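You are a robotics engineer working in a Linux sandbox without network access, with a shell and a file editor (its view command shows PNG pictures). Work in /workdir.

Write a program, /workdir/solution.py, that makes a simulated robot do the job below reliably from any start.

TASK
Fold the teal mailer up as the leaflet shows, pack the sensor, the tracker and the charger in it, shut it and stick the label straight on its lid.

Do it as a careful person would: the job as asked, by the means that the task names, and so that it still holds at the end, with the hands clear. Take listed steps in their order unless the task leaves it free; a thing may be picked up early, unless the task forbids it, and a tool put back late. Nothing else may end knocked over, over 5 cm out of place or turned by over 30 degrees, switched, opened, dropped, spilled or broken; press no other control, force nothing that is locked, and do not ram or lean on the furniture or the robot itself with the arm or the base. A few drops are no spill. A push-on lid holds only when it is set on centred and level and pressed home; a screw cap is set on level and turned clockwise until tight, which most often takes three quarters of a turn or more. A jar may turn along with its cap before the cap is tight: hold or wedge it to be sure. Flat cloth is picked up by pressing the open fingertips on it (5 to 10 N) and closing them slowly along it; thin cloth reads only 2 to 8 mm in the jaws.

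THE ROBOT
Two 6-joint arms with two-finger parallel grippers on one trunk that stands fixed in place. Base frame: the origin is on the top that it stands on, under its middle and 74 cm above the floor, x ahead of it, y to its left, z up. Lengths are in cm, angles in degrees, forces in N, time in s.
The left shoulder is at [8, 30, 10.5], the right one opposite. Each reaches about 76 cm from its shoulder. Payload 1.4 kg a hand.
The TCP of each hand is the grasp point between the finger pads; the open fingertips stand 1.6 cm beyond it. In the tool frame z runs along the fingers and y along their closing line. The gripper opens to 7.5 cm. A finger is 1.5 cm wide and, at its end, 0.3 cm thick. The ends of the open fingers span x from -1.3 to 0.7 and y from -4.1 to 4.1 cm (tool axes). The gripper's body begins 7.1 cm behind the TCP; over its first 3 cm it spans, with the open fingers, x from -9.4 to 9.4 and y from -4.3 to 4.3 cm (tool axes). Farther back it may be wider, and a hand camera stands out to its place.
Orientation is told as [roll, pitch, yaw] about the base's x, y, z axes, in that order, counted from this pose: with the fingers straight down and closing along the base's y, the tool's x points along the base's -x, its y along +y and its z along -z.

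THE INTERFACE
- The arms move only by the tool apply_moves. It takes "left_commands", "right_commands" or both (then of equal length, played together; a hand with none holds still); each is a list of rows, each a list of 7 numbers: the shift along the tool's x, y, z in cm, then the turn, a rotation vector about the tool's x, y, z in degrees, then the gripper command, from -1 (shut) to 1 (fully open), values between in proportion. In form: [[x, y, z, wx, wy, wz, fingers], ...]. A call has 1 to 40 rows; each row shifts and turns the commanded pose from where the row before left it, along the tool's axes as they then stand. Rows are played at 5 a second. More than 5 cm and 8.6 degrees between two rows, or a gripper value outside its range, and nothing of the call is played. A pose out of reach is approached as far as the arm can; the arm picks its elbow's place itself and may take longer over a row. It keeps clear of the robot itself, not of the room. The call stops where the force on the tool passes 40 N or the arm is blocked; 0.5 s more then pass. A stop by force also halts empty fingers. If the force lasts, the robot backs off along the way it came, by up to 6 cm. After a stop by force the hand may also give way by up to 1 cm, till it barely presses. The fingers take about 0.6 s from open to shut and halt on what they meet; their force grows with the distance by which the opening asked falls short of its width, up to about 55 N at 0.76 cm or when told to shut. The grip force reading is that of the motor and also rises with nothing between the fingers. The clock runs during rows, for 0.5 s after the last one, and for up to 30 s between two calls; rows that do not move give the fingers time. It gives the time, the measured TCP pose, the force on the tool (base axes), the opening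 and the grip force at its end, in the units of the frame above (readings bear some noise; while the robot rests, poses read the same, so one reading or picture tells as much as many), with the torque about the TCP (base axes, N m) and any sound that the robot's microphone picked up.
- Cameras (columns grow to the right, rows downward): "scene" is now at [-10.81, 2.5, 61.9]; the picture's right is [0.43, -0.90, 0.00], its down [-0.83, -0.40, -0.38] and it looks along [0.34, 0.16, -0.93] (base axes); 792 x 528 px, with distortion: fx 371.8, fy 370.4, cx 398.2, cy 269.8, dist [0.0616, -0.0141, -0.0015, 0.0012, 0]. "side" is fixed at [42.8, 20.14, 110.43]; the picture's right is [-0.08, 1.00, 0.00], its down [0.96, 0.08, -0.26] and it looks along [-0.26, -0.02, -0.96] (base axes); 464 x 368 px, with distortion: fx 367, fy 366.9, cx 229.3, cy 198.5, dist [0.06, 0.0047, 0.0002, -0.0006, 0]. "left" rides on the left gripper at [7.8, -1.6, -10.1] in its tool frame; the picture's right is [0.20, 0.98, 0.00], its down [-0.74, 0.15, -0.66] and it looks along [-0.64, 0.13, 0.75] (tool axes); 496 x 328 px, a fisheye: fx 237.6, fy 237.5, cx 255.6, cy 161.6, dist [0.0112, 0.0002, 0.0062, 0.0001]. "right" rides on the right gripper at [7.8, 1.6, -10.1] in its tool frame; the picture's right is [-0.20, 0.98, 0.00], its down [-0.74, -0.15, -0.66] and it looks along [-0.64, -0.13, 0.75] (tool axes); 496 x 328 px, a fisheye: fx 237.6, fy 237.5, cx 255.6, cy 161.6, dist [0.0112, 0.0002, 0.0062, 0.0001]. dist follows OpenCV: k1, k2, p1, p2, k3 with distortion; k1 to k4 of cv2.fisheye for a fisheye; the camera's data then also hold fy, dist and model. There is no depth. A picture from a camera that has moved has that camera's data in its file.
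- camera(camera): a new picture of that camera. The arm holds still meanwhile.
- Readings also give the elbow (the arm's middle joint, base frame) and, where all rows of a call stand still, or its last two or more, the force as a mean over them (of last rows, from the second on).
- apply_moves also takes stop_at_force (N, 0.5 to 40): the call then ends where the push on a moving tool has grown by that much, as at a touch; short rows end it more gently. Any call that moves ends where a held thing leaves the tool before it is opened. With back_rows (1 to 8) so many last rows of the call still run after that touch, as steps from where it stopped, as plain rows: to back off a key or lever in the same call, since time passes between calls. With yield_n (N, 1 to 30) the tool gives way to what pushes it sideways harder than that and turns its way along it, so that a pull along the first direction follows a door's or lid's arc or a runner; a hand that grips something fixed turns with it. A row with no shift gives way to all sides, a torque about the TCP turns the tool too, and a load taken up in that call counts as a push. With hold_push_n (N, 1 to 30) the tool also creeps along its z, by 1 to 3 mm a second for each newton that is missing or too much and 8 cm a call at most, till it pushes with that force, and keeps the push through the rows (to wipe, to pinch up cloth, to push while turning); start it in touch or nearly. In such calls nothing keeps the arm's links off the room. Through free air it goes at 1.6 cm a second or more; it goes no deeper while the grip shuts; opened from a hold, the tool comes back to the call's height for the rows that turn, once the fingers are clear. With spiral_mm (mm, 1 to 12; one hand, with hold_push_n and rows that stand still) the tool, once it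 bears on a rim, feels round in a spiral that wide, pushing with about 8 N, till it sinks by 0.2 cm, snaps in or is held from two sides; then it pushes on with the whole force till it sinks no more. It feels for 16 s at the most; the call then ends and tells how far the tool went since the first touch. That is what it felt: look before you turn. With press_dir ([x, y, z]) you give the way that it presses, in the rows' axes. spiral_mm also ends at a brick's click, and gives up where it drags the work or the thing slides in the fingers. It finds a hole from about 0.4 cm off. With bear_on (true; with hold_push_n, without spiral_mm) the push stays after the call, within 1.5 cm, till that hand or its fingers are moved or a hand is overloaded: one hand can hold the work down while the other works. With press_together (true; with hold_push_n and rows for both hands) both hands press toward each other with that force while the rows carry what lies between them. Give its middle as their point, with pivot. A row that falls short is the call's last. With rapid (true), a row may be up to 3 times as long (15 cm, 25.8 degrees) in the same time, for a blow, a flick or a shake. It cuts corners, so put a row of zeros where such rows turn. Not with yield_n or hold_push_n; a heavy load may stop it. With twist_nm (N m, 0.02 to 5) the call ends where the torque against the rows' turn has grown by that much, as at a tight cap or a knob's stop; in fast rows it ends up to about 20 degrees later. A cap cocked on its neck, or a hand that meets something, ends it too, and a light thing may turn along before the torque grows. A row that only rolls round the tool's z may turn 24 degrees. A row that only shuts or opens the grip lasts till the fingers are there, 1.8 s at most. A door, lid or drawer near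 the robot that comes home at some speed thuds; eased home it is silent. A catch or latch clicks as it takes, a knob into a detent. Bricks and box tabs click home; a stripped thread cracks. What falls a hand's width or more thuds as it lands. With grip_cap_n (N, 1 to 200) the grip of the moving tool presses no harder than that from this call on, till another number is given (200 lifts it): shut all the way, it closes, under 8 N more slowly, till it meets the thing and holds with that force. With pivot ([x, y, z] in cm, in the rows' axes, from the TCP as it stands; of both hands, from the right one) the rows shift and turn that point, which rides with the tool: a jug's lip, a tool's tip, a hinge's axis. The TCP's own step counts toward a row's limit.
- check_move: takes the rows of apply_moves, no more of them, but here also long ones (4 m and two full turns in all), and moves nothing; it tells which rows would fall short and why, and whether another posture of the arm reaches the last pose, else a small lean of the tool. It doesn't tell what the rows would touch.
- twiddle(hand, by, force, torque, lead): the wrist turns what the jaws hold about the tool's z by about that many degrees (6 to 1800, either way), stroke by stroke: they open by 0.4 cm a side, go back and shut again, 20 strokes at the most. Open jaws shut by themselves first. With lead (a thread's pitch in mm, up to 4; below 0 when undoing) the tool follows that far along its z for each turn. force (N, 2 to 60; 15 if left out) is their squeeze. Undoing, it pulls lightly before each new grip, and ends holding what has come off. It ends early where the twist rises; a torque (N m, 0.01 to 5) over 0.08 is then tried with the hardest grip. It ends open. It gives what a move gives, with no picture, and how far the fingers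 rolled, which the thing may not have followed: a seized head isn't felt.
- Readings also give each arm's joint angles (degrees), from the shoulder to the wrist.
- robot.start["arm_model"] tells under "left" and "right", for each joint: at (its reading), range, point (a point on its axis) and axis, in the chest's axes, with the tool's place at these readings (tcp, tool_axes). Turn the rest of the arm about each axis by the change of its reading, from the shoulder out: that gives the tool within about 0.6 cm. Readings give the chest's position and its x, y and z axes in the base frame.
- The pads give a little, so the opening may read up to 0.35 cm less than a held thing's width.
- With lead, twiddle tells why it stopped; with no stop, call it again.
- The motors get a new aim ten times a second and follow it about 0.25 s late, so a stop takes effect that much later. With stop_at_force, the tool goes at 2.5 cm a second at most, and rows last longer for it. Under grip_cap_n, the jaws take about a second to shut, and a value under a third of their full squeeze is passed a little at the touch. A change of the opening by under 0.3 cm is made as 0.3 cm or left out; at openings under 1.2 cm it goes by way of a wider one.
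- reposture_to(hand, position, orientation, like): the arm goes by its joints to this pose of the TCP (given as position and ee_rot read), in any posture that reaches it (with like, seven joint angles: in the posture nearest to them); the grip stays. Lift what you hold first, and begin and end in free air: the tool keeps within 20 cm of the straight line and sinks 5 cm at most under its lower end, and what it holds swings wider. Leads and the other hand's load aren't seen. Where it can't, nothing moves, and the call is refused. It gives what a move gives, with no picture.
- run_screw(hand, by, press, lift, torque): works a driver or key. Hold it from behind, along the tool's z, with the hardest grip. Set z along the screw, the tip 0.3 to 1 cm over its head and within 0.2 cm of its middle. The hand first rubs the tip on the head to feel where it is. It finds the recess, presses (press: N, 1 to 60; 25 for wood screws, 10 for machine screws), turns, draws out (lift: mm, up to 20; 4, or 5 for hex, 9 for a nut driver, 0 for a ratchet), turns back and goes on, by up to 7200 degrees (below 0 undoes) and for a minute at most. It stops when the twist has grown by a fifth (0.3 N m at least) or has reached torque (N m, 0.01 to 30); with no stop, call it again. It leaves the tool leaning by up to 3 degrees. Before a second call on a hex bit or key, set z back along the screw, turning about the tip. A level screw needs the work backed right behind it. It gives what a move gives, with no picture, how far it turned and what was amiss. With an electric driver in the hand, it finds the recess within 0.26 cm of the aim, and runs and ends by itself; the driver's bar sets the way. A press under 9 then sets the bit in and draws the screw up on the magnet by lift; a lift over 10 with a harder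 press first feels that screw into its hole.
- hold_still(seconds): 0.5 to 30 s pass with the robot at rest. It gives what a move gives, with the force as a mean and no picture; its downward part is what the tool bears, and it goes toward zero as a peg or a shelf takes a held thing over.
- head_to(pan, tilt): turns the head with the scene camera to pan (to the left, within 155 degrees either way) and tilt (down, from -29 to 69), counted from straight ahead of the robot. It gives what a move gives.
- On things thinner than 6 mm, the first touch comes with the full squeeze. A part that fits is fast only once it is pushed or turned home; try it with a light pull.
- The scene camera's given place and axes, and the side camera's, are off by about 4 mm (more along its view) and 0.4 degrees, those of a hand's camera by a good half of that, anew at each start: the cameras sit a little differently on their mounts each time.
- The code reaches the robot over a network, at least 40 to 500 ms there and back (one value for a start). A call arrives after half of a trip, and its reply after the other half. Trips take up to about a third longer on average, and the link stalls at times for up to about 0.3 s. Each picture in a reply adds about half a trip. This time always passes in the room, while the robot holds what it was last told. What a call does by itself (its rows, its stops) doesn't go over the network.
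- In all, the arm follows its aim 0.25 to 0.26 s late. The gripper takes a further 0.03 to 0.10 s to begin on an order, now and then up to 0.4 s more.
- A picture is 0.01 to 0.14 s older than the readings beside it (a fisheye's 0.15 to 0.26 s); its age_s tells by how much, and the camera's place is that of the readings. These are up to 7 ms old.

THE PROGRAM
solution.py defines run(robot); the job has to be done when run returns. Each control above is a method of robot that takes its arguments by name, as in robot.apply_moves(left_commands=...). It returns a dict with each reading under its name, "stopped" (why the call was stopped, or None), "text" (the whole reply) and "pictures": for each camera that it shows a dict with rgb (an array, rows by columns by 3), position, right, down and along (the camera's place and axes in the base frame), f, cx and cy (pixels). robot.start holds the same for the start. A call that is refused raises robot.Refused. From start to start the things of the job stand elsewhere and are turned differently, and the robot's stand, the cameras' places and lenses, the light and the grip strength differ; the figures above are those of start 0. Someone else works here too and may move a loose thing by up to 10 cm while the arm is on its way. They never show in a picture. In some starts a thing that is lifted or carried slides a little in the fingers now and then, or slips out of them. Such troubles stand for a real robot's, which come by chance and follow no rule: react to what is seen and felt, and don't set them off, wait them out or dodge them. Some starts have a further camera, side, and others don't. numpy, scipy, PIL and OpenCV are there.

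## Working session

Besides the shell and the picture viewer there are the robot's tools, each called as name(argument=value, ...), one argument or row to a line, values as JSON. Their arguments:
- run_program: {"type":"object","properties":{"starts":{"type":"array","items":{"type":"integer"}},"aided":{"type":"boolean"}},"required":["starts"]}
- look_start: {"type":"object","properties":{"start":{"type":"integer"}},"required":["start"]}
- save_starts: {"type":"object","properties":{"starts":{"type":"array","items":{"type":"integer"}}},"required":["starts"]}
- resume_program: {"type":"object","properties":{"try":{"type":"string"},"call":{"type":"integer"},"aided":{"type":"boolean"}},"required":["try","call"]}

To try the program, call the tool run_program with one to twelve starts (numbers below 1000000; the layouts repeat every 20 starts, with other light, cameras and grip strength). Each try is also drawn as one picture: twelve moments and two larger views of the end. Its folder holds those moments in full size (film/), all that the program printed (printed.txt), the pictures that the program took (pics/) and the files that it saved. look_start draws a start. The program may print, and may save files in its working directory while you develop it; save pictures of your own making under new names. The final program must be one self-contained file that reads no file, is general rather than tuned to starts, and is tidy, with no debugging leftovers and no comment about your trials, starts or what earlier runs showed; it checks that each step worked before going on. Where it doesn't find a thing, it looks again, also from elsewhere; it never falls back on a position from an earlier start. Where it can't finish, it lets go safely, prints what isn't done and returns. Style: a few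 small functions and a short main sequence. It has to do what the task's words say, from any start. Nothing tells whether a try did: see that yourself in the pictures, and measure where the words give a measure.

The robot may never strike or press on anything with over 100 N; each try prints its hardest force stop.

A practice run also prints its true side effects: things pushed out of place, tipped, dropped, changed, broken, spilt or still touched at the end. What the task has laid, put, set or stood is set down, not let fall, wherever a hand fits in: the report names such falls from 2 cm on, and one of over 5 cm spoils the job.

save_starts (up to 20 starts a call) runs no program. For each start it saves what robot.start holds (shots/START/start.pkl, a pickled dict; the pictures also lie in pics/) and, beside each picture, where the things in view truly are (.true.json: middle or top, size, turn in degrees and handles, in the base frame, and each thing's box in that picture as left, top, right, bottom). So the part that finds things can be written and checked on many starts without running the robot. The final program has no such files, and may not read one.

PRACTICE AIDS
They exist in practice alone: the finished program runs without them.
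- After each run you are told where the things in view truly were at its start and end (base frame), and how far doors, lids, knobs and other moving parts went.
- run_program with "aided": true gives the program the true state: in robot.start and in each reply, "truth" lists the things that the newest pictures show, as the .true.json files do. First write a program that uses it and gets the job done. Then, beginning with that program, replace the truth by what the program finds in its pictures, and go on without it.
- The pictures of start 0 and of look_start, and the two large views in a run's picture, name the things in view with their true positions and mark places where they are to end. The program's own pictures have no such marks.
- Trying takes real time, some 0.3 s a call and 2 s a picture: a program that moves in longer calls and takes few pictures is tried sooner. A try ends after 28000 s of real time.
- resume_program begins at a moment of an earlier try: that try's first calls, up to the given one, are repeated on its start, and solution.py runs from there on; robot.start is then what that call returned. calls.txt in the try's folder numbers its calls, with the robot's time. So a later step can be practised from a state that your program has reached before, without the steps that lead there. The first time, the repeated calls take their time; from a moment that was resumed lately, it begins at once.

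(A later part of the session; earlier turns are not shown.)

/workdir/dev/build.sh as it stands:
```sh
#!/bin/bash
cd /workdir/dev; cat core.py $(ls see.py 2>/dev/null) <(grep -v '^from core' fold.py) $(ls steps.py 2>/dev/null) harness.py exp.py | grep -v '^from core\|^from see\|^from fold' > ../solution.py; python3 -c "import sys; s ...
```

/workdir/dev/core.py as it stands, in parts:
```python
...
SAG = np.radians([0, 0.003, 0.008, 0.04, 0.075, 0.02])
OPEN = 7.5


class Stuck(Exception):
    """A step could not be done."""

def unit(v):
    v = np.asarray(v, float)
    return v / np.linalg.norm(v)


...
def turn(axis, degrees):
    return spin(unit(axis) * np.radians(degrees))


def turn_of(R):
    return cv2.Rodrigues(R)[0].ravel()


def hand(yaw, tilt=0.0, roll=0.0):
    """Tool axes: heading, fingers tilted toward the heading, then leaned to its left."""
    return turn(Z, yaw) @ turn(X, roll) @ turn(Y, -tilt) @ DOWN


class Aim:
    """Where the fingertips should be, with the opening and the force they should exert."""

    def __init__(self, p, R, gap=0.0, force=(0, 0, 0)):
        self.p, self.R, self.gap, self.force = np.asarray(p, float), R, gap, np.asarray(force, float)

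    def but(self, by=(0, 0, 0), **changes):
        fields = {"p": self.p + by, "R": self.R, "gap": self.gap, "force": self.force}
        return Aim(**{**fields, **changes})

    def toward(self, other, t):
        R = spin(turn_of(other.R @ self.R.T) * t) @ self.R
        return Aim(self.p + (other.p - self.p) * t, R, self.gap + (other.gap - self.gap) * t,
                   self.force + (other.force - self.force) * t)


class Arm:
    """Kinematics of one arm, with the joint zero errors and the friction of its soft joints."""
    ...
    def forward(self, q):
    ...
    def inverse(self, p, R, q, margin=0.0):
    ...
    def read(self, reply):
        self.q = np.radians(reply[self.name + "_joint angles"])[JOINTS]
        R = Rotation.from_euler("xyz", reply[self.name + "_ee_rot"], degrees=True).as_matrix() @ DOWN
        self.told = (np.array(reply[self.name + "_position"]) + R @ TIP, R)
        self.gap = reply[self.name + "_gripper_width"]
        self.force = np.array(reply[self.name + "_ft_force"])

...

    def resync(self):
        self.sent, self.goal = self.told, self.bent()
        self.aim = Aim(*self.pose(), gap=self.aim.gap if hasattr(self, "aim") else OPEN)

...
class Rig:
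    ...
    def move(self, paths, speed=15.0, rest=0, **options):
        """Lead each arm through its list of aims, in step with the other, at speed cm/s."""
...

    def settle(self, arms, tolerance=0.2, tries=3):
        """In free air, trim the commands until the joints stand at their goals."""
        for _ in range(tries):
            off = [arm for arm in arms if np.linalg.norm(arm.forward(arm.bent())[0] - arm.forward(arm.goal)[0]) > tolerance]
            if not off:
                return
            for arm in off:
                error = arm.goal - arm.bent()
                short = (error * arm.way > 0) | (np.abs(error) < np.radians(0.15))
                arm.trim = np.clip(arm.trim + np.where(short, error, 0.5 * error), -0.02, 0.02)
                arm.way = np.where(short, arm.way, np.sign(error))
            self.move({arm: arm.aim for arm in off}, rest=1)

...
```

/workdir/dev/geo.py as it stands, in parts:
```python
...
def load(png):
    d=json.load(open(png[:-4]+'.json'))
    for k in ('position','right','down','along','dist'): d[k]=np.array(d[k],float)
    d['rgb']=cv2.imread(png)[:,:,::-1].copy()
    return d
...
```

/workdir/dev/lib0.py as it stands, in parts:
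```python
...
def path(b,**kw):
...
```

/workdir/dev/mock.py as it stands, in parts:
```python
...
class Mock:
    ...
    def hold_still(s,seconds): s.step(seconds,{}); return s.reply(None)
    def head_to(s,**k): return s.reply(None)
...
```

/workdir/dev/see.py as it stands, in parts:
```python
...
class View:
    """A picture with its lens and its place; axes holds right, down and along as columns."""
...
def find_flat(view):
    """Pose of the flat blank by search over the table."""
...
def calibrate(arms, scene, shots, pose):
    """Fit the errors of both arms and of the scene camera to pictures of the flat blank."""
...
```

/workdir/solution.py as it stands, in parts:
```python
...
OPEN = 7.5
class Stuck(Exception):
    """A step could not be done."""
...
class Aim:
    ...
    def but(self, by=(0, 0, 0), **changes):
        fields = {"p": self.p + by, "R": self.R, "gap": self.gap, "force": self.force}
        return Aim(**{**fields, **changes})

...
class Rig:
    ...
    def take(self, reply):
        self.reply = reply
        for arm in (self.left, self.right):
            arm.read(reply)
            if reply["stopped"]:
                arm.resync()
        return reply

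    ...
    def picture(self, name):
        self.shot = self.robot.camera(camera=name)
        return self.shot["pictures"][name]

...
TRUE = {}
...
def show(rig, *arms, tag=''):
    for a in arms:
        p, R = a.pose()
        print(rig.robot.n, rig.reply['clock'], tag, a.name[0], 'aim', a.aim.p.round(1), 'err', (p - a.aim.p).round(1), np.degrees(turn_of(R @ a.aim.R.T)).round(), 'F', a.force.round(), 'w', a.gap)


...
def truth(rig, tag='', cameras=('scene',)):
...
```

```bash
cd /workdir/dev; cat mock.py; cat montage.py
```

```text
"""My own rough offline stand-in for the robot and the blank (design aid only)."""
import pickle, sys, copy, numpy as np, mujoco, cv2
from scipy.spatial import ConvexHull
from scipy.spatial.transform import Rotation as Rot
sys.path.insert(0,'/workdir/dev')
import core
from core import Arm, spin, turn, turn_of, DOWN, TIP, X, Y, Z
ST=pickle.load(open('/workdir/shots/11/start.pkl','rb')); ST.pop('pictures')
f=lambda v:' '.join(f'{x:.6g}' for x in np.ravel(v))
def rect(u0,u1,v0,v1): return [(u0,v0),(u1,v0),(u1,v1),(u0,v1)]
# name: parent, pivot(u,v), axis, polygon, crease length
PAN={'floor':(None,None,None,rect(-5.65,5.65,-9.82,9.82),0),
 'front':('floor',(5.65,0),(0,-1,0),rect(5.65,11.93,-9.48,9.48),19),
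 'back':('floor',(-5.65,0),(0,1,0),rect(-11.95,-5.65,-9.48,9.48),19),
 'lid':('back',(-11.95,0),(0,1,0),rect(-23,-11.95,-8.65,8.65),17.3),
 'tuck':('lid',(-23,0),(0,1,0),[(-23,-8.3),(-23,8.3),(-26.6,8.3),(-28.1,7.6),(-28.65,6.3),(-28.65,-6.3),(-28.1,-7.6),(-26.6,-8.3)],16.6)}
for s,n in((1,'+'),(-1,'-')):
    ax=(s,0,0); m=lambda P,su=1:[(su*u,s*v) for u,v in P]
    ear=[(6.0,9.66),(11.75,9.66),(11.7,12.2),(10.25,14.6),(6.0,14.6)]
    PAN['fear'+n]=('front',(0,9.48*s),ax,m(ear),5.75); PAN['bear'+n]=('back',(0,9.48*s),ax,m(ear,-1),5.75)
    PAN['outer'+n]=('floor',(0,9.82*s),ax,m(rect(-5.65,5.65,9.82,16.12)),11.3)
    PAN['top'+n]=('outer'+n,(0,16.12*s),ax,m(rect(-5.33,5.33,16.12,16.8)),10.6)
    PAN['inner'+n]=('top'+n,(0,16.8*s),ax,m([(-5.3,16.8),(5.3,16.8),(5.05,22.92),(-5.05,22.92)]),10.6)
    PAN['wing'+n]=('lid',(0,8.65*s),ax,m([(-12.1,8.65),(-12.4,9.6),(-13.1,11.0),(-14.6,12.6),(-16.9,14.1),(-20.4,14.1),(-22.2,8.65)]),10.1)
LONG={'front':'front wall','back':'back wall','lid':'lid','tuck':'tuck'}
class Mock:
    class Refused(Exception): pass
    def __init__(s,x=25.8,y=9.1,yaw=2,angles=None,zero=None,mu=0.5,mut=0.5,k=0.2,items=(),edge=34,seed=0):
        s.k=k; s.rng=np.random.default_rng(seed); s.arms={n:Arm(ST,n) for n in('left','right')}; s.faces={}; assets=[]; s.zero=zero or {n:np.zeros(6) for n in s.arms}
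        def mesh(name,P,rgb,extra=''):
            P=np.asarray(P,float)/100; assets.append(f'<mesh name="{name}" vertex="{f(P)}"/>'); s.faces[name]=(P,rgb)
            return f'<geom name="{name}" type="mesh" mesh="{name}" {extra}/>'
        box=lambda lo,hi:np.array([[a,b,c] for a in(lo[0],hi[0]) for b in(lo[1],hi[1]) for c in(lo[2],hi[2])],float)
        def tube(a,b,r,n=8):
            a,b=np.array(a,float),np.array(b,float); d=core.unit(b-a); e=core.unit(np.cross(d,[.3,.5,.8])); g=np.cross(d,e)
            return np.array([p+r*(np.cos(t)*e+np.sin(t)*g) for p in(a,b) for t in np.arange(n)*2*np.pi/n])
        xml='';act='';eq=''
        for i,(n,a) in enumerate(s.arms.items()):
            P=a.points; T=a.tool; tcp=a.tip-T@TIP; W=lambda Q:np.asarray(Q,float)@T.T+tcp
            c=f'contype="{2<<i}" conaffinity="{1|(4>>i)}" friction="0.6" mass="0.25"'; D=(70,70,75)
            ax=a.axes[1]
            G=[mesh(n+'_sh',tube(P[0]*[1,1,0]+[1,0,5],P[0]*[1,1,0]+[1,0,14],4.5),D,c),
               mesh(n+'_up',tube(P[1],P[2],3.6),(225,225,225),c),
               mesh(n+'_fore',tube(P[2]+[2,0,3],P[3]+[-2,0,1],3.6),(225,225,225),c)+mesh(n+'_elb',tube(P[2]-4.5*ax,P[2]+4.5*ax,4.5),D,c),
               mesh(n+'_w1',np.r_[tube(P[3]-3.3*ax,P[3]+3.3*ax,3.1)],D,c)+mesh(n+'_w2',tube(P[4]+T@[0,0,-.0]+T@[0,0,0],P[4]+T@[-4.5,0,0],3.1),D,c),
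               mesh(n+'_w3',W(tube([-4.4,0,-19],[-4.4,0,-13],3.0)),D,c),
               mesh(n+'_rail',W(box((-9.4,-4.3,-7.6),(0.8,4.3,-5.6))),D,c)+mesh(n+'_mot',W(tube([-4.4,0,-13],[-4.4,0,-7.6],3.3)),D,c)
               +mesh(n+'_cam',W(box((6.5,-1.3,-12.5),(9.4,1.3,-9.7))+[0,-1.6 if i==0 else 1.6,0]),(40,40,40),c.replace('0.25','0.02'))+mesh(n+'_stalk',W(tube([-1,0,-10],[7,-1.6 if i==0 else 1.6,-11],.6)),(40,40,40),c.replace('0.25','0.01'))]
            for sg in(1,-1):
                F=[(x,sg*y,z) for xs,t,z in(((.5,-.8),.3,1.6),((.7,-1.5),.55,.5),((.9,-9),2.3,-5.5)) for x in xs for y in(0,t)]
                G[5]+=f'<body gravcomp="1"><joint name="{n}f{sg}" type="slide" axis="{f(T[:,1]*sg)}" range="0 .0375" damping="30" armature=".3"/>'+mesh(f'{n}_finger{sg}',W(F),(55,55,55),c.replace('0.6','0.9').replace('0.25','0.03')+' condim="4"')+'</body>'
            eq+=f'<joint joint1="{n}f1" joint2="{n}f-1" solref="0.004 1"/>'
            for j in range(6):
                xml+=f'<body name="{n}{j}" gravcomp="1"><joint name="{n}j{j}" pos="{f(P[j]/100)}" axis="{f(a.axes[j])}" damping="{core.STIFFNESS[j]*.09}" armature=".02" frictionloss="{core.STIFFNESS[j]*core.FRICTION[j]}" solimpfriction="0.999 0.9999 .001" solreffriction="0.004 1"/>'+G[j]
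                act+=f'<position name="{n}j{j}" joint="{n}j{j}" kp="{core.STIFFNESS[j]}"/>'
            xml+='</body>'*6
            act+=f'<position name="{n}f" joint="{n}f1" kp="28000" forcerange="-110 110"/>'
        def panel(n):
            par,piv,ax,poly,ln=PAN[n]
            j='<freejoint name="box"/>' if par is None else f'<joint name="{n}" pos="{f(np.array([*piv,0])/100)}" axis="{f(ax)}" stiffness="{k*ln/19}" damping="{.004*ln/19}" armature="2e-5" frictionloss="{.003*ln/19}"/>'
            g=mesh(n,[(u,v,z) for u,v in poly for z in(-.15,.15)],(60,160,150) if n[:4] not in('fear','bear') else (70,170,110),f'density="150" contype="1" conaffinity="1" friction="{mu}"')
            return f'<body name="{n}">{j}{g}'+''.join(panel(c) for c in PAN if PAN[c][0]==n)+'</body>'
        xml+=panel('floor')
        for i,(px,py,pa) in enumerate(items):
            xml+=f'<body name="item{i}" pos="{px/100} {py/100} .009" euler="0 0 {np.radians(pa)}"><freejoint/>'+mesh(f'item{i}',box((-3.4,-2.2,-.9),(3.4,2.2,.9)),(230,130,40),'mass=".04" friction=".5"')+'</body>'
        s.faces['table']=(box((-20,-45,-3),(edge,70,0))/100,(190,190,185))
        xml+=f'<geom name="table" type="box" size="{(edge+20)/200} .575 .015" pos="{(edge-20)/200} .125 -.015" friction="{mut}"/>'+mesh('pole',box((-3,-3,1.5),(3,3,40)),(60,60,90),'contype="1" conaffinity="1"')
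        s.m=mujoco.MjModel.from_xml_string(f'<mujoco><compiler angle="radian"/><option timestep="0.002" integrator="implicitfast" cone="elliptic" impratio="10"><flag multiccd="enable"/></option><default><geom solref="0.004 1" solimp="0.99 0.999 0.0005"/></default><asset>{"".join(assets)}</asset><worldbody>{xml}</worldbody><actuator>{act}</actuator><equality>{eq}</equality></mujoco>')
        s.d=d=mujoco.MjData(s.m); m=s.m
        s.H=[n for n in PAN if n!='floor']; s.hq=np.array([m.joint(n).qposadr[0] for n in s.H]); s.dwell=np.zeros(len(s.H))
        d.joint('box').qpos=[x/100,y/100,.0015,np.cos(np.radians(yaw/2)),0,0,np.sin(np.radians(yaw/2))]
        for n,a in (angles or {}).items():
            for h in s.H:
                if h==n or h[:-1]==n: d.joint(h).qpos=m.qpos_spring[m.joint(h).qposadr[0]]=np.radians(a)
        s.jq={n:np.array([m.joint(f'{n}j{j}').qposadr[0] for j in range(6)]) for n in s.arms}
        s.ja={n:np.array([m.actuator(f'{n}j{j}').id for j in range(6)]) for n in s.arms}
        s.cmd={}; s.qc={}; s.grip={}
        for n,a in s.arms.items():
            d.qpos[s.jq[n]]=d.ctrl[s.ja[n]]=s.zero[n]; s.qc[n]=a.home.copy(); s.cmd[n]=a.forward(a.home)[:2]; s.grip[n]=1
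            d.joint(n+'f1').qpos=d.joint(n+'f-1').qpos=d.actuator(n+'f').ctrl=.0375
        s.load={n:np.zeros(6) for n in s.arms}; s.latched={}; s.log={}; s.frames=[]; s.every=None; s.short=0; s.calls=0; s.lo=np.zeros(len(s.H)); s.hi=s.lo.copy(); s.stops=0
        s.step(.2,{}); s.start={**s.reply(None),'arm_model':ST['arm_model'],'head pan, tilt':[0,69]}
    def angles(s): return dict(zip(s.H,np.degrees(s.d.qpos[s.hq])))
    def pose(s):
        q=s.d.joint('box').qpos; R=Rot.from_quat(q[[4,5,6,3]]); return q[:3]*100,R.as_matrix()
    def step(s,T,goals):
        d,m=s.d,s.m; n=int(round(T/.02)); st={a:d.ctrl[s.ja[a]].copy() for a in goals}
        for i in range(n):
            for a,q in goals.items(): d.ctrl[s.ja[a]]=st[a]+(q-s.arms[a].home+s.zero[a]-st[a])*(i+1)/n
            for a in s.arms:
                c=d.actuator(a+'f'); want=(s.grip[a]+1)/2*.0375-(.004 if s.grip[a]<-.99 else 0); now=d.joint(a+'f1').qpos[0]
                c.ctrl=np.clip(np.clip(want,c.ctrl[0]-.00125,c.ctrl[0]+.00125),now-.004,now+.004)
            mujoco.mj_step(m,d,10)
            for a in s.arms: s.load[a]+=.25*(d.qfrc_constraint[s.jq[a]]-s.load[a])
            th=d.qpos[s.hq]; r=m.qpos_spring[s.hq]; s.lo=np.minimum(s.lo,th); s.hi=np.maximum(s.hi,th)
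            for frac,tau in((.51,.1),(.4,5.)):
                back=np.maximum(np.radians(24),frac*np.abs(th)); r=r+np.sign(th-r)*np.maximum(np.abs(th-r)-back,0)*.02/tau
            m.qpos_spring[s.hq]=r
            F=np.zeros(6)
            for ci in range(d.ncon):
                c=d.contact[ci]; a,b=sorted((m.geom(c.geom1).name,m.geom(c.geom2).name),key=lambda n:'_' not in n)
                if '_' in a or 'pole' in (a,b):
                    mujoco.mj_contactForce(m,d,ci,F); k=(a.replace('finger-1','finger').replace('finger1','finger').replace('left_','L.').replace('right_','R.'),b.replace('left_','L.').replace('right_','R.'))
                    if F[0]>.05: s.log[k]=max(s.log.get(k,0),F[0])
            if s.every and d.time>=s.every*len(s.frames): s.frames.append(s.snap())
    def force(s,n):
        a=s.arms[n]; q=s.d.qpos[s.jq[n]]; J=a.forward(q+a.home)[2]*np.array([[.01]]*3+[[1/15]]*3)
        return np.linalg.lstsq(J.T,s.load[n],rcond=1e-3)[0][:3]
    def reply(s,stop):
        r={'stopped':stop,'clock':round(s.d.time,1),'text':''}
        for n,a in s.arms.items():
            q=s.d.qpos[s.jq[n]]+a.home-s.zero[n]; p,R,_=a.forward(q)
            r[n+'_position']=p-R@TIP; r[n+'_ee_rot']=Rot.from_matrix(R@DOWN).as_euler('xyz',degrees=True); r[n+'_joint angles']=np.degrees(np.insert(q,2,0))
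            r[n+'_gripper_width']=round(float(s.d.joint(n+'f1').qpos[0]*200),2); r[n+'_ft_force']=s.force(n).round(1)
        return r
    def apply_moves(s,left_commands=None,right_commands=None,stop_at_force=None,**kw):
        rows={n:r for n,r in(('left',left_commands),('right',right_commands)) if r}; stop=None; s.calls+=1; f0={n:s.force(n) for n in rows}
        for r in rows.values():
            r=np.array(r); assert len(r)<=40 and np.linalg.norm(r[:,:3],axis=1).max()<=5 and np.linalg.norm(r[:,3:6],axis=1).max()<=8.6
        for i in range(len(next(iter(rows.values())))):
            goals={}
            for n,r in rows.items():
                a=s.arms[n]; p,R=s.cmd[n]; R2=R@spin(np.radians(r[i][3:6])); s.cmd[n]=(p-R@TIP+R@r[i][:3]+R2@TIP,R2); s.grip[n]=r[i][6]
                s.qc[n],e=a.inverse(*s.cmd[n],s.qc[n]); goals[n]=s.qc[n]
            s.step(.2,goals)
            if any(np.linalg.norm(s.force(n))>40 or (stop_at_force and np.linalg.norm(s.force(n)-f0[n])>stop_at_force) for n in rows):
                stop='force'; s.stops+=1; print('      STOP',i,[s.force(n).round() for n in rows])
                for n,a in s.arms.items():
                    s.qc[n]=s.d.qpos[s.jq[n]]+a.home-s.zero[n]; s.cmd[n]=a.forward(s.qc[n])[:2]
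                s.step(.04,s.qc); break
        s.step(.6,{}); return s.reply(stop)
    def hold_still(s,seconds): s.step(seconds,{}); return s.reply(None)
    def head_to(s,**k): return s.reply(None)
    def camera(s,camera): s.step(.3,{}); return {'pictures':{camera:None}}
    def snap(s): return s.d.time,s.d.xpos.copy(),s.d.xmat.copy()
    def report(s,tag=''):
        p,R=s.pose(); e=Rot.from_matrix(R).as_euler('xyz',degrees=True)
        print(f'{s.d.time:5.1f} {tag} box {p[0]:.1f} {p[1]:.1f} {p[2]:.1f} rpy {e[0]:.0f} {e[1]:.0f} {e[2]:.0f} |',*[f'{n} {a:.0f}' for n,a in s.angles().items() if abs(a)>2],'|',*[f'{a}/{b}:{v:.0f}' for (a,b),v in s.log.items()]); s.log={}
    def draw(s,snap,az,el,centre=(27,10,6),scale=8,size=(420,340)):
        t,xpos,xmat=snap; m=s.m; img=np.full((size[1],size[0],3),255,np.uint8); zb=np.full(size[::-1],-1e9,np.float32)
        e=np.array([np.cos(np.radians(el))*np.cos(np.radians(az)),np.cos(np.radians(el))*np.sin(np.radians(az)),np.sin(np.radians(el))]); r=core.unit(np.cross(Z,e)); dn=np.cross(r,e)
        if not hasattr(s,'tri'):
            s.tri={}
            for n,(P,rgb) in s.faces.items():
                h=ConvexHull(P); eqs=np.unique(h.equations.round(5),axis=0); s.tri[n]=[(np.nonzero(np.abs(P@q[:3]+q[3])<2e-5)[0],q[:3]) for q in eqs]
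        for n,(P,rgb) in s.faces.items():
            if n.endswith(('_up','_fore','_elb')) and el>60: continue
            b=m.geom(n).bodyid[0]; Rm=xmat[b].reshape(3,3); Q=(P@Rm.T+xpos[b])*100-centre
            uv=np.c_[Q@r,Q@dn]*scale+np.array(size)/2; dep=Q@e
            for idx,nr in s.tri[n]:
                nr=Rm@nr
                if nr@e<=1e-3 or len(idx)<3: continue
                poly=cv2.convexHull(uv[idx].round().astype(np.int32)); x,y,w,h=cv2.boundingRect(poly); x0,y0,x1,y1=max(x,0),max(y,0),min(x+w,size[0]),min(y+h,size[1])
                if x1<=x0 or y1<=y0: continue
                mk=np.zeros((y1-y0,x1-x0),np.uint8); cv2.fillConvexPoly(mk,poly-[x0,y0],1)
                if n in PAN: cv2.polylines(mk,[poly-[x0,y0]],True,2)
                yy,xx=np.mgrid[y0:y1,x0:x1]; z=np.clip(dep[idx[0]]-((xx-uv[idx[0],0])*(nr@r)+(yy-uv[idx[0],1])*(nr@dn))/scale/(nr@e),dep[idx].min(),dep[idx].max())
                ok=(mk>0)&(z>zb[y0:y1,x0:x1]); zb[y0:y1,x0:x1][ok]=z[ok]; col=np.clip(np.array(rgb[::-1])*(.75+.45*nr@core.unit([.3,.5,.8])),0,255)
                img[y0:y1,x0:x1][ok]=col; img[y0:y1,x0:x1][ok&(mk==2)]=col*.5
        cv2.putText(img,f'{t:.1f}s az{az}',(4,14),0,.45,(0,0,200),1); return img
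    def film(s,path,snaps,views=((0,25),(90,10)),cols=4,**k):
        ims=[s.draw(x,*v,**k) for x in snaps for v in views]
        while len(ims)%cols: ims.append(ims[0]*0)
        cv2.imwrite(path,np.vstack([np.hstack(ims[i:i+cols]) for i in range(0,len(ims),cols)]))
import sys, cv2, numpy as np
def montage(files, out, cols=3, scale=1.0, crop=None):
    ims=[]
    for f in files:
        im=cv2.imread(f) if isinstance(f,str) else f
        if crop: im=im[crop[1]:crop[3],crop[0]:crop[2]]
        im=cv2.resize(im,None,fx=scale,fy=scale,interpolation=cv2.INTER_CUBIC if scale>1 else cv2.INTER_AREA)
        if isinstance(f,str): cv2.putText(im,'/'.join(f.split('/')[-3:]).replace('/pics',''),(4,14),0,0.45,(0,255,255),1)
        ims.append(im)
    h=max(i.shape[0] for i in ims); w=max(i.shape[1] for i in ims)
    rows=(len(ims)+cols-1)//cols
    M=np.zeros((rows*h,cols*w,3),np.uint8)
    for k,i in enumerate(ims):
        r,c=divmod(k,cols); M[r*h:r*h+i.shape[0],c*w:c*w+i.shape[1]]=i
    cv2.imwrite(out,M)
if __name__=='__main__':
    montage(sys.argv[4:],sys.argv[1],int(sys.argv[2]),float(sys.argv[3]))
```

View /workdir/start0/pics/000_scene.png

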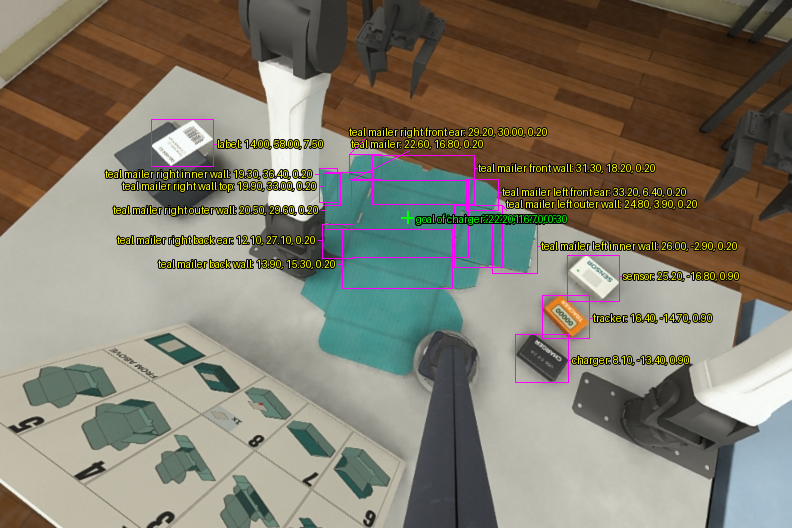

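```bash
cd /workdir; ls runs/014_start11 runs/014_start11/* | head -60; grep -n "VIEWS" -A8 runs/015_start11/solution.py | head -20; python3 - <<'E'
import json,glob
for s in range(20):
    T={}
    for f in glob.glob(f'/workdir/shots/{s}/pics/*.true.json'):
        d=json.load(open(f)); 
        for t in (d if isinstance(d,list) else d.get('things',d.get('truth',[]))): T[t['name']]=t
    g=lambda k:[ (t.get('centre') or t.get('top'))[:2]+[t.get('yaw')] for n,t in T.items() if n==k]
    if s==0: print([n for n in T if not n.startswith('teal mailer ')])
    print(s,*[f"{n[-7:]} {(t.get('centre') or t.get('top'))[0]:.0f},{(t.get('centre') or t.get('top'))[1]:.0f},{t.get('yaw',0)-90:.0f}" for n,t in sorted(T.items()) if not n.startswith('teal mailer ')],sep=' | ')
E
```

```text
runs/014_start11/calls.txt
runs/014_start11/film.png
runs/014_start11/printed.txt
runs/014_start11/solution.py

runs/014_start11:
calls.txt
film
film.png
pics
printed.txt
solution.py

runs/014_start11/film:
00_0s.png
01_7s.png
02_16s.png
03_22s.png
04_37s.png
05_38s.png
06_44s.png
07_51s.png
08_62s.png
09_65s.png
10_69s.png
11_71s.png

runs/014_start11/pics:
000_left.json
000_left.png
000_right.json
000_right.png
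000_scene.json
000_scene.png
000_side.json
000_side.png
002_scene.json
002_scene.png
007_scene.json
007_scene.png
013_scene.json
013_scene.png
015_scene.json
015_scene.png
017_scene.json
017_scene.png
020_scene.json
020_scene.png
022_scene.json
022_scene.png
030_scene.json
030_scene.png
032_scene.json
032_scene.png
039_scene.json
039_scene.png
040_right.json
040_right.png
042_scene.json
042_scene.png
316:VIEWS=[(((25,19,11),(-85,25,0)),((25,2,11),(90,25,0))),
317-       (((35,17,7),(-100,30,-10)),((34,0,8),(105,35,20))),
318-       (((36,14,10),(-120,20,15)),((37,-2,12),(125,25,0))),
319-       (((24,16,8),(-60,10,20)),((21,-1,8),(75,15,-20))),
320-       (((31,24,16),(-45,25,10)),((30,7,15),(60,25,-10))),
321-       (((22,22,10),(-75,5,0)),((15,3,12),(90,20,-10)))]
322-def views(job):
323-    job.robot.head_to(pan=0,tilt=69)
324-    data=[('scene',job.picture('scene'),None)]
325:    for pair in VIEWS:
326-        job.move({arm:Aim(p,hand(*h)) for arm,(p,h) in zip((job.left,job.right),pair)},rest=2)
327-        data+=[(arm.name,job.picture(arm.name),arm.q) for arm in (job.left,job.right)]
328-    pickle.dump((job.robot.start,data,TRUE),open('views.pkl','wb'))
329-    print(os.getcwd(),os.path.exists('/workdir/dev/core.py'))
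330-STEPS=[views]; LAST=9
['teal mailer', 'sensor', 'tracker', 'charger', 'label']
0 | charger 8,-13,-14 | label 14,58,-19 | sensor 25,-17,-22 |  mailer 23,17,10 | tracker 16,-15,-26
1 | charger 6,-15,12 | label 9,61,9 | sensor 27,-15,12 |  mailer 22,14,24 | tracker 13,-17,2
2 | charger 2,-13,42 | label 12,50,-28 | sensor 22,-23,-8 |  mailer 20,13,-21 | tracker 14,-18,-34
3 | charger 2,-14,12 | label 4,49,-26 | sensor 24,-13,-23 |  mailer 23,19,-6 | tracker 12,-13,-13
4 | charger 4,-9,0 | label -1,57,10 | sensor 27,-14,25 |  mailer 23,17,-7 | tracker 14,-14,-10
5 | charger 3,-13,33 | label 6,50,18 | sensor 23,-8,9 |  mailer 21,21,-1 | tracker 14,-9,27
6 | charger 4,-13,-13 | label 14,54,36 | sensor 22,-17,19 |  mailer 23,20,21 | tracker 13,-9,-32
7 | charger 1,-12,41 | label 10,60,36 | sensor 26,-8,2 |  mailer 17,17,-3 | tracker 15,-15,-11
8 | charger 13,-0,41 | label 3,50,-5 | sensor 23,-8,11 |  mailer 25,21,5 | tracker 14,-15,-42
9 | charger 3,-14,27 | label 17,51,-2 |  feeder 13,51,-2 | sensor 27,-14,38 |  mailer 21,16,23 | tracker 18,-16,-13
10 | charger 4,-11,24 | label 2,48,-5 | sensor 23,-18,26 |  mailer 24,23,6 | tracker 14,-10,14
11 | charger 1,-14,-3 | label 13,53,29 | sensor 25,-21,-2 |  mailer 26,9,2 | tracker 13,-20,28
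12 | charger 3,-10,-26 | label 15,52,-31 | sensor 22,-15,-16 |  mailer 22,18,29 | tracker 13,-16,-3
13 | charger 5,-14,18 | label 9,58,-1 | sensor 14,-3,-14 |  mailer 23,23,9 | tracker 20,-14,11
14 | charger 8,-15,29 | label 4,45,-32 | sensor 27,-18,37 |  mailer 24,13,11 | tracker 17,-13,13
15 | charger 7,-8,11 | label 8,58,-39 | sensor 25,-14,-19 |  mailer 19,23,12 | tracker 16,-10,0
16 | charger 7,-10,38 | label -1,49,-33 | sensor 27,-14,36 |  mailer 25,17,-5 | tracker 17,-16,-3
17 | charger 4,-15,-16 | label 9,50,-18 | sensor 28,-14,-5 |  mailer 21,16,10 | tracker 12,-10,-10
18 | charger 3,-14,-21 | label 20,56,-20 | sensor 28,-11,6 |  mailer 22,18,29 | tracker 20,-14,9
19 | charger 8,-10,-4 | label 9,52,-25 | sensor 22,-6,9 |  mailer 21,18,-27 | tracker 24,-15,25
```

```bash
cd /workdir/dev; python3 - <<'E'
s=open('core.py').read()
s=s.replace("""OPEN = 7.5
""","""OPEN = 7.5
HULL = np.array([(x, y * s, z) for s in (-1, 1) for x, y, z in
                 [(9.4, 2.9, -11.3), (9.4, 2.9, -14.1), (6.5, 2.9, -11.3), (-9.4, 4.3, -7.2), (0.8, 4.3, -7.2),
                  (-9.4, 4.3, -9.2), (-7.7, 3.3, -19.0), (-1.1, 3.3, -19.0)]])
""")
s=s.replace("""class Aim:
""",'''def pointing(along, camera):
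    """Tool axes with the fingers along one direction and the camera's side toward another."""
    z = unit(along)
    y = unit(np.cross(z, camera))
    return np.c_[np.cross(y, z), y, z]


class Aim:
''')
s=s.replace("""    def resync(self):
""",'''    def posture(self, aim, margin=3.0):
        """Joint angles for an aim, wherever the arm is now, and by how much they miss it."""
        seed = self.home.copy()
        seed[0] = self.axes[0, 2] * np.arctan2(*(aim.p - 12 * aim.R[:, 2] - self.points[0])[1::-1])
        seed[5] -= self.axes[5] @ self.tool[:, 2] * turn_of(aim.R.T @ self.forward(seed)[1])[2]
        return self.inverse(aim.p - self.base, aim.R, seed, margin)

    def reaches(self, aims):
        """Whether the hand gets to each aim, clear of the table, the mast and its own shoulder."""
        for aim in aims:
            hull = aim.p + HULL @ aim.R.T
            mast, shoulder = (np.linalg.norm((hull - post)[:, :2], axis=1).min() for post in (0, self.points[0]))
            if hull[:, 2].min() < 0.7 or mast < 6 or shoulder < 9 or self.posture(aim)[1] > 0.1:
                return False
        return True

    def resync(self):
''')
s=s.replace("""    def settle(self""",'''    def travel(self, aims, then=None, **options):
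        """Swing the arms by their joints to these aims, and go on through the lists in then."""
        ends = {arm: arm.posture(aim)[0] for arm, aim in aims.items()}
        count = int(max(np.degrees(np.abs(q - arm.goal)).max() for arm, q in ends.items()) / 7) + 1
        paths = {}
        for arm, q in ends.items():
            poses = [arm.forward(between) for between in np.linspace(arm.goal, q, count + 1)[1:]]
            paths[arm] = [Aim(p + arm.base, R, aims[arm].gap) for p, R, _ in poses] + (then or {}).get(arm, [])
        return self.move(paths, **{"speed": 20, **options})

    def settle(self''')
open('core.py','w').write(s)
E
cat > fold.py <<'E'
from core import *


class Frame:
    """The mailer's floor: u to its front, v to the side that is worked on (the left if side is 1), z up."""

    def __init__(self, x, y, yaw, side=1):
        self.x, self.y, self.yaw, self.side = x, y, yaw, side
        self.axes = turn(Z, yaw) * [1, side, 1]

    def on(self, side):
        return Frame(self.x, self.y, self.yaw, side)

    def at(self, p):
        return self.axes @ p + [self.x, self.y, 0]

    def aim(self, p, R, gap=0.0, force=(0, 0, 0), finger=None):
        """An aim told in this frame; with finger, p is the tip of the finger that lies that way."""
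        if finger is not None:
            p = p - np.sign(R[:, 1] @ finger) * R[:, 1] * gap / 2
        return Aim(self.at(p), self.axes @ R * [1, self.side, 1], gap, self.axes @ force)


def way(heading, dip):
    """A direction by its heading and its angle below the level."""
    heading, dip = np.radians([heading, dip])
    return np.array([np.cos(heading) * np.cos(dip), np.sin(heading) * np.cos(dip), -np.sin(dip)])
E
cat > off.py <<'E'
import pickle,sys,json,glob
sys.path.insert(0,'/workdir/dev')
from core import *
from fold import *
np.set_printoptions(precision=2,suppress=True,linewidth=200)
ST=pickle.load(open('/workdir/shots/11/start.pkl','rb'))
L,R=Arm(ST,'left'),Arm(ST,'right')
def ik(arm,aim):
    q,e=arm.posture(aim); return np.degrees(q).round().astype(int),round(e,2)
def things(s):
    T={}
    for f in glob.glob(f'/workdir/shots/{s}/pics/*.true.json'):
        d=json.load(open(f))
        for t in (d if isinstance(d,list) else d.get('things',d.get('truth',[]))): T[t['name']]=t
    return T
E
python3 - <<'E'
from off import *
print(things(0)['sensor'],things(0)['label'])
for s in range(20):
    T=things(s); out=[]
    for n in('sensor','tracker','charger'):
        t=T[n]; c=np.array([*t['centre'][:2],.4]); o=''
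        for arm in (R,):
            for fl in (-90,90):
                ok=[tl for tl in range(-30,51,10) if arm.reaches([Aim(c+dz*Z,hand(t['yaw']+fl,tl)) for dz in(0,5)])]
                o+=f" {t['yaw']+fl:.0f}:{ok[0]}..{ok[-1]}" if ok else ' -'
        out.append(f'{n[0]} {c[0]:.0f},{c[1]:.0f}{o}')
    print(s,*out,sep=' | ')
E
```

```text
{'name': 'sensor', 'centre': [25.2, -16.8, 0.9], 'size': [7.0, 4.5, 1.8], 'yaw': 68.0, 'tilt': 0, 'foot_top_z': [0.0, 1.8]} {'name': 'label', 'centre': [14.0, 58.0, 7.5], 'size': [6.0, 8.5, 0.0], 'yaw': 71.0, 'tilt': 0, 'foot_top_z': [7.4, 7.6]}
0 | s 25,-17 -22:-30..40 158:-30..0 | t 16,-15 -26:-30..30 154:-20..20 | c 8,-13 -14:-30..20 166:-30..30
1 | s 27,-15 12:-20..40 - | t 13,-17 2:-30..20 182:-30..-20 | c 6,-15 12:-30..40 192:-30..20
2 | s 22,-23 -8:-30..-10 - | t 14,-18 -34:-30..30 146:-30..30 | c 2,-13 42:-30..40 222:-30..10
3 | s 24,-13 -23:-30..40 157:-30..10 | t 12,-13 -13:-30..30 167:-10..30 | c 2,-14 12:-30..30 192:-30..30
4 | s 27,-14 25:-20..40 - | t 14,-14 -10:-30..40 170:-30..20 | c 4,-9 0:-30..-10 180:0..0
5 | s 23,-8 9:-20..40 189:-30..-30 | t 14,-9 27:-30..40 207:-30..-20 | c 3,-13 33:-30..40 213:-30..10
6 | s 22,-17 19:-30..10 - | t 13,-9 -32:-30..0 148:0..40 | c 4,-13 -13:-30..10 167:-30..40
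7 | s 26,-8 2:-20..40 182:-30..-30 | t 15,-15 -11:-30..40 169:-30..10 | c 1,-12 41:-30..40 221:-30..10
8 | s 23,-8 11:-20..40 - | t 14,-15 -42:-30..20 138:-20..40 | c 13,-0 41:-20..40 -
9 | s 27,-14 38:-20..40 - | t 18,-16 -13:-30..40 167:-30..10 | c 3,-14 27:-30..40 207:-30..20
10 | s 23,-18 26:-20..10 - | t 14,-10 14:-30..40 194:-30..-10 | c 4,-11 24:-30..40 204:-30..20
11 | s 25,-21 -2:-30..10 - | t 13,-20 28:-30..-30 - | c 1,-14 -3:-30..10 177:-30..40
12 | s 22,-15 -16:-30..40 164:-30..0 | t 13,-16 -3:-30..40 177:-30..10 | c 3,-10 -26:-30..-30 154:40..40
13 | s 14,-3 -14:-30..-10 166:10..40 | t 20,-14 11:-30..40 191:-30..-30 | c 5,-14 18:-30..40 198:-30..20
14 | s 27,-18 37:-20..20 - | t 17,-13 13:-30..40 193:-30..-20 | c 8,-15 29:-30..40 -
15 | s 25,-14 -19:-30..40 161:-30..0 | t 16,-10 0:-30..40 180:-30..10 | c 7,-8 11:-30..10 191:-20..-20
16 | s 27,-14 36:-20..40 - | t 17,-16 -3:-30..40 177:-30..0 | c 7,-10 38:-30..40 218:-30..-10
17 | s 28,-14 -5:-20..40 - | t 12,-10 -10:-30..0 170:10..30 | c 4,-15 -16:-30..10 164:-30..40
18 | s 28,-11 6:-20..40 - | t 20,-14 9:-30..40 189:-30..-30 | c 3,-14 -21:-30..0 159:-30..40
19 | s 22,-6 9:-20..40 189:-30..-30 | t 24,-15 25:-20..20 - | c 8,-10 -4:-30..30 176:-30..30
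```

```bash
cd /workdir/dev; cat > steps.py <<'E'
from see import *
from fold import *

SURVEY = [(((25, 19, 11), (-85, 25, 0)), ((25, 2, 11), (90, 25, 0))),
          (((35, 17, 7), (-100, 30, -10)), ((34, 0, 8), (105, 35, 20))),
          (((36, 14, 10), (-120, 20, 15)), ((37, -2, 12), (125, 25, 0))),
          (((22, 22, 10), (-75, 5, 0)), ((15, 3, 12), (90, 20, -10)))]


class Base(Rig):
    def aside(self, *arms):
        self.travel({arm: Aim((33, 34 * np.sign(arm.points[0, 1]), 13), hand(0, 10), arm.aim.gap) for arm in arms})

    def lift(self, *arms, by=8.0, gap=None):
        """Take the force off and go straight up."""
        loose = {arm: arm.aim.but(force=(0, 0, 0), gap=arm.aim.gap if gap is None else gap) for arm in arms}
        self.move({arm: [aim, aim, aim.but(by=by * Z)] for arm, aim in loose.items()})


def first_reached(arm, choices):
    for path in choices:
        if arm.reaches(path):
            return path
    raise Stuck(f"the {arm.name} hand cannot reach its place")


def survey(job):
    job.robot.head_to(pan=0, tilt=69)
    scene, arms, shots = View(job.picture("scene")), (job.left, job.right), []
    for pair in SURVEY:
        job.move({arm: Aim(p, hand(*angles), OPEN) for arm, (p, angles) in zip(arms, pair)}, rest=2)
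        shots += [(arm, View(job.picture(arm.name)), arm.q) for arm in arms]
    fit, _ = calibrate(arms, scene, shots, find_flat(scene))
    job.scene_error = fit[3:9]
    print(fit[:9], fit[9:15], fit[24:30])
    for arm in arms:
        arm.resync()
    job.aside(*arms)


def grasps(x, y, yaw, tilts=(15, 5, 25, -5, -15, -25, 35, -35)):
    return [Aim((x, y, 0.45), hand(yaw + flip, tilt), OPEN) for tilt in tilts for flip in (0, 180)]


def pick(job, arm, grasp):
    job.travel({arm: grasp.but(by=9 * Z)}, then={arm: [grasp.but(by=3 * Z)]})
    job.move({arm: [grasp, grasp, grasp.but(gap=0)]}, speed=8, rest=3)
    return 3.3 < arm.gap < 5


def clear_table(job):
    arm, spots = job.right, [(29, -34), (21, -35)]
    for name, (x, y, yaw) in sorted(job.find_items().items(), key=lambda item: -item[1][0]):
        if x > 17.5 or y > -7:
            grasp, = first_reached(arm, ([aim] for aim in grasps(x, y, yaw)))
            spot = spots.pop(0)
            down, = first_reached(arm, ([Aim((*spot, 0.45), turn(Z, by) @ grasp.R)] for by in sorted(range(-180, 180, 15), key=lambda by: abs(by + yaw - 75))))
            print(name, pick(job, arm, grasp), arm.gap)
            job.lift(arm, by=3)
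            job.travel({arm: down.but(by=3 * Z)})
            job.move({arm: [down, down.but(force=-2 * Z)]}, speed=6)
            job.lift(arm, gap=OPEN)
    job.aside(arm)


def drag(job):
    arm = job.right
    for _ in range(3):
        box = job.look()
        shift = np.array([job.edge - 7 + 0.06 * abs(box.yaw) - box.x, 14 - box.y, 0])
        if abs(shift[0]) < 0.8 and abs(shift[1]) < 3:
            return
        press = Aim(box.at((0, 0, 0.3)), hand(70, 20), 5)
        job.travel({arm: press.but(by=6 * Z)}, then={arm: [press.but(by=1.5 * Z)]})
        push = -5 * Z + 2.5 * unit(shift)
        job.move({arm: [press, press.but(force=-5 * Z), press.but(force=push), press.but(by=shift, force=push)]}, speed=6, rest=1)
        show(job, arm)
        job.lift(arm)
        job.aside(arm)


def raise_front(job):
    box, pusher, holder = job.look().on(-1), job.right, job.left

    def arc(angle, radius, push=0, inward=0, R=hand(-90, 45, -25), off=0.55):
        out, up = way(0, -angle), way(0, -angle - 90)
        return box.aim((5.65, 3, 0.3) + radius * out - off * up, R, force=push * up - inward * out)

    hold, = first_reached(holder, ([box.aim((-6, -1, 0.3), hand(90 + by, 35), OPEN)] for by in (0, 15, 30)))
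    job.travel({holder: hold.but(by=7 * Z), pusher: arc(0, 8.8, off=-7)}, then={holder: [hold.but(by=2 * Z)], pusher: [arc(0, 8.8, off=-2)]})
    job.move({holder: [hold, hold.but(force=-20 * Z)], pusher: arc(-10, 8.3)}, speed=8)
    firm = hand(-90, 32, -32)
    job.move({pusher: [arc(-10, 6.4), arc(0, 6.4, 1, 3), arc(10, 6.4, 3, 3), arc(20, 6.2, 4, 2), arc(30, 5.8, 4, 1), arc(45, 5.3, 4)]
              + [arc(a, 5.2, 2 + a / 30) for a in (60, 75, 90, 105)] + [arc(120, 5.2, 6, off=0.4)]}, speed=7)
    job.move({pusher: [arc(a, 5.3, f, -f / 6, firm, 0.3) for a, f in ((130, 8), (138, 13), (145, 16.5))]}, speed=4, rest=1)
    show(job, pusher); truth(job)
    job.take(job.robot.hold_still(seconds=10))
    job.move({pusher: [arc(a, 5.3, f, R=firm) for a, f in ((135, 5), (120, 2), (105, 1), (90, 0), (70, 0))]}, speed=8)
    job.lift(pusher, holder)
    job.aside(holder)
    truth(job)
E
cat > exp.py <<'E'

class Job(Base):
    edge = 34.0
    def look(s):
        truth(s); t = TRUE['teal mailer']
        s.box = Frame(*t['centre'][:2], (t['yaw'] - 90 + 180) % 360 - 180)
        return s.box
    def find_items(s):
        s.picture('scene')
        return {n: (*TRUE[n]['centre'][:2], TRUE[n]['yaw'] - 90) for n in ('sensor', 'tracker', 'charger')}

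STEPS = [survey, clear_table, drag, raise_front]; LAST = 9
E
bash build.sh; cd ..; grep -c "" solution.py
```

```text
620
```

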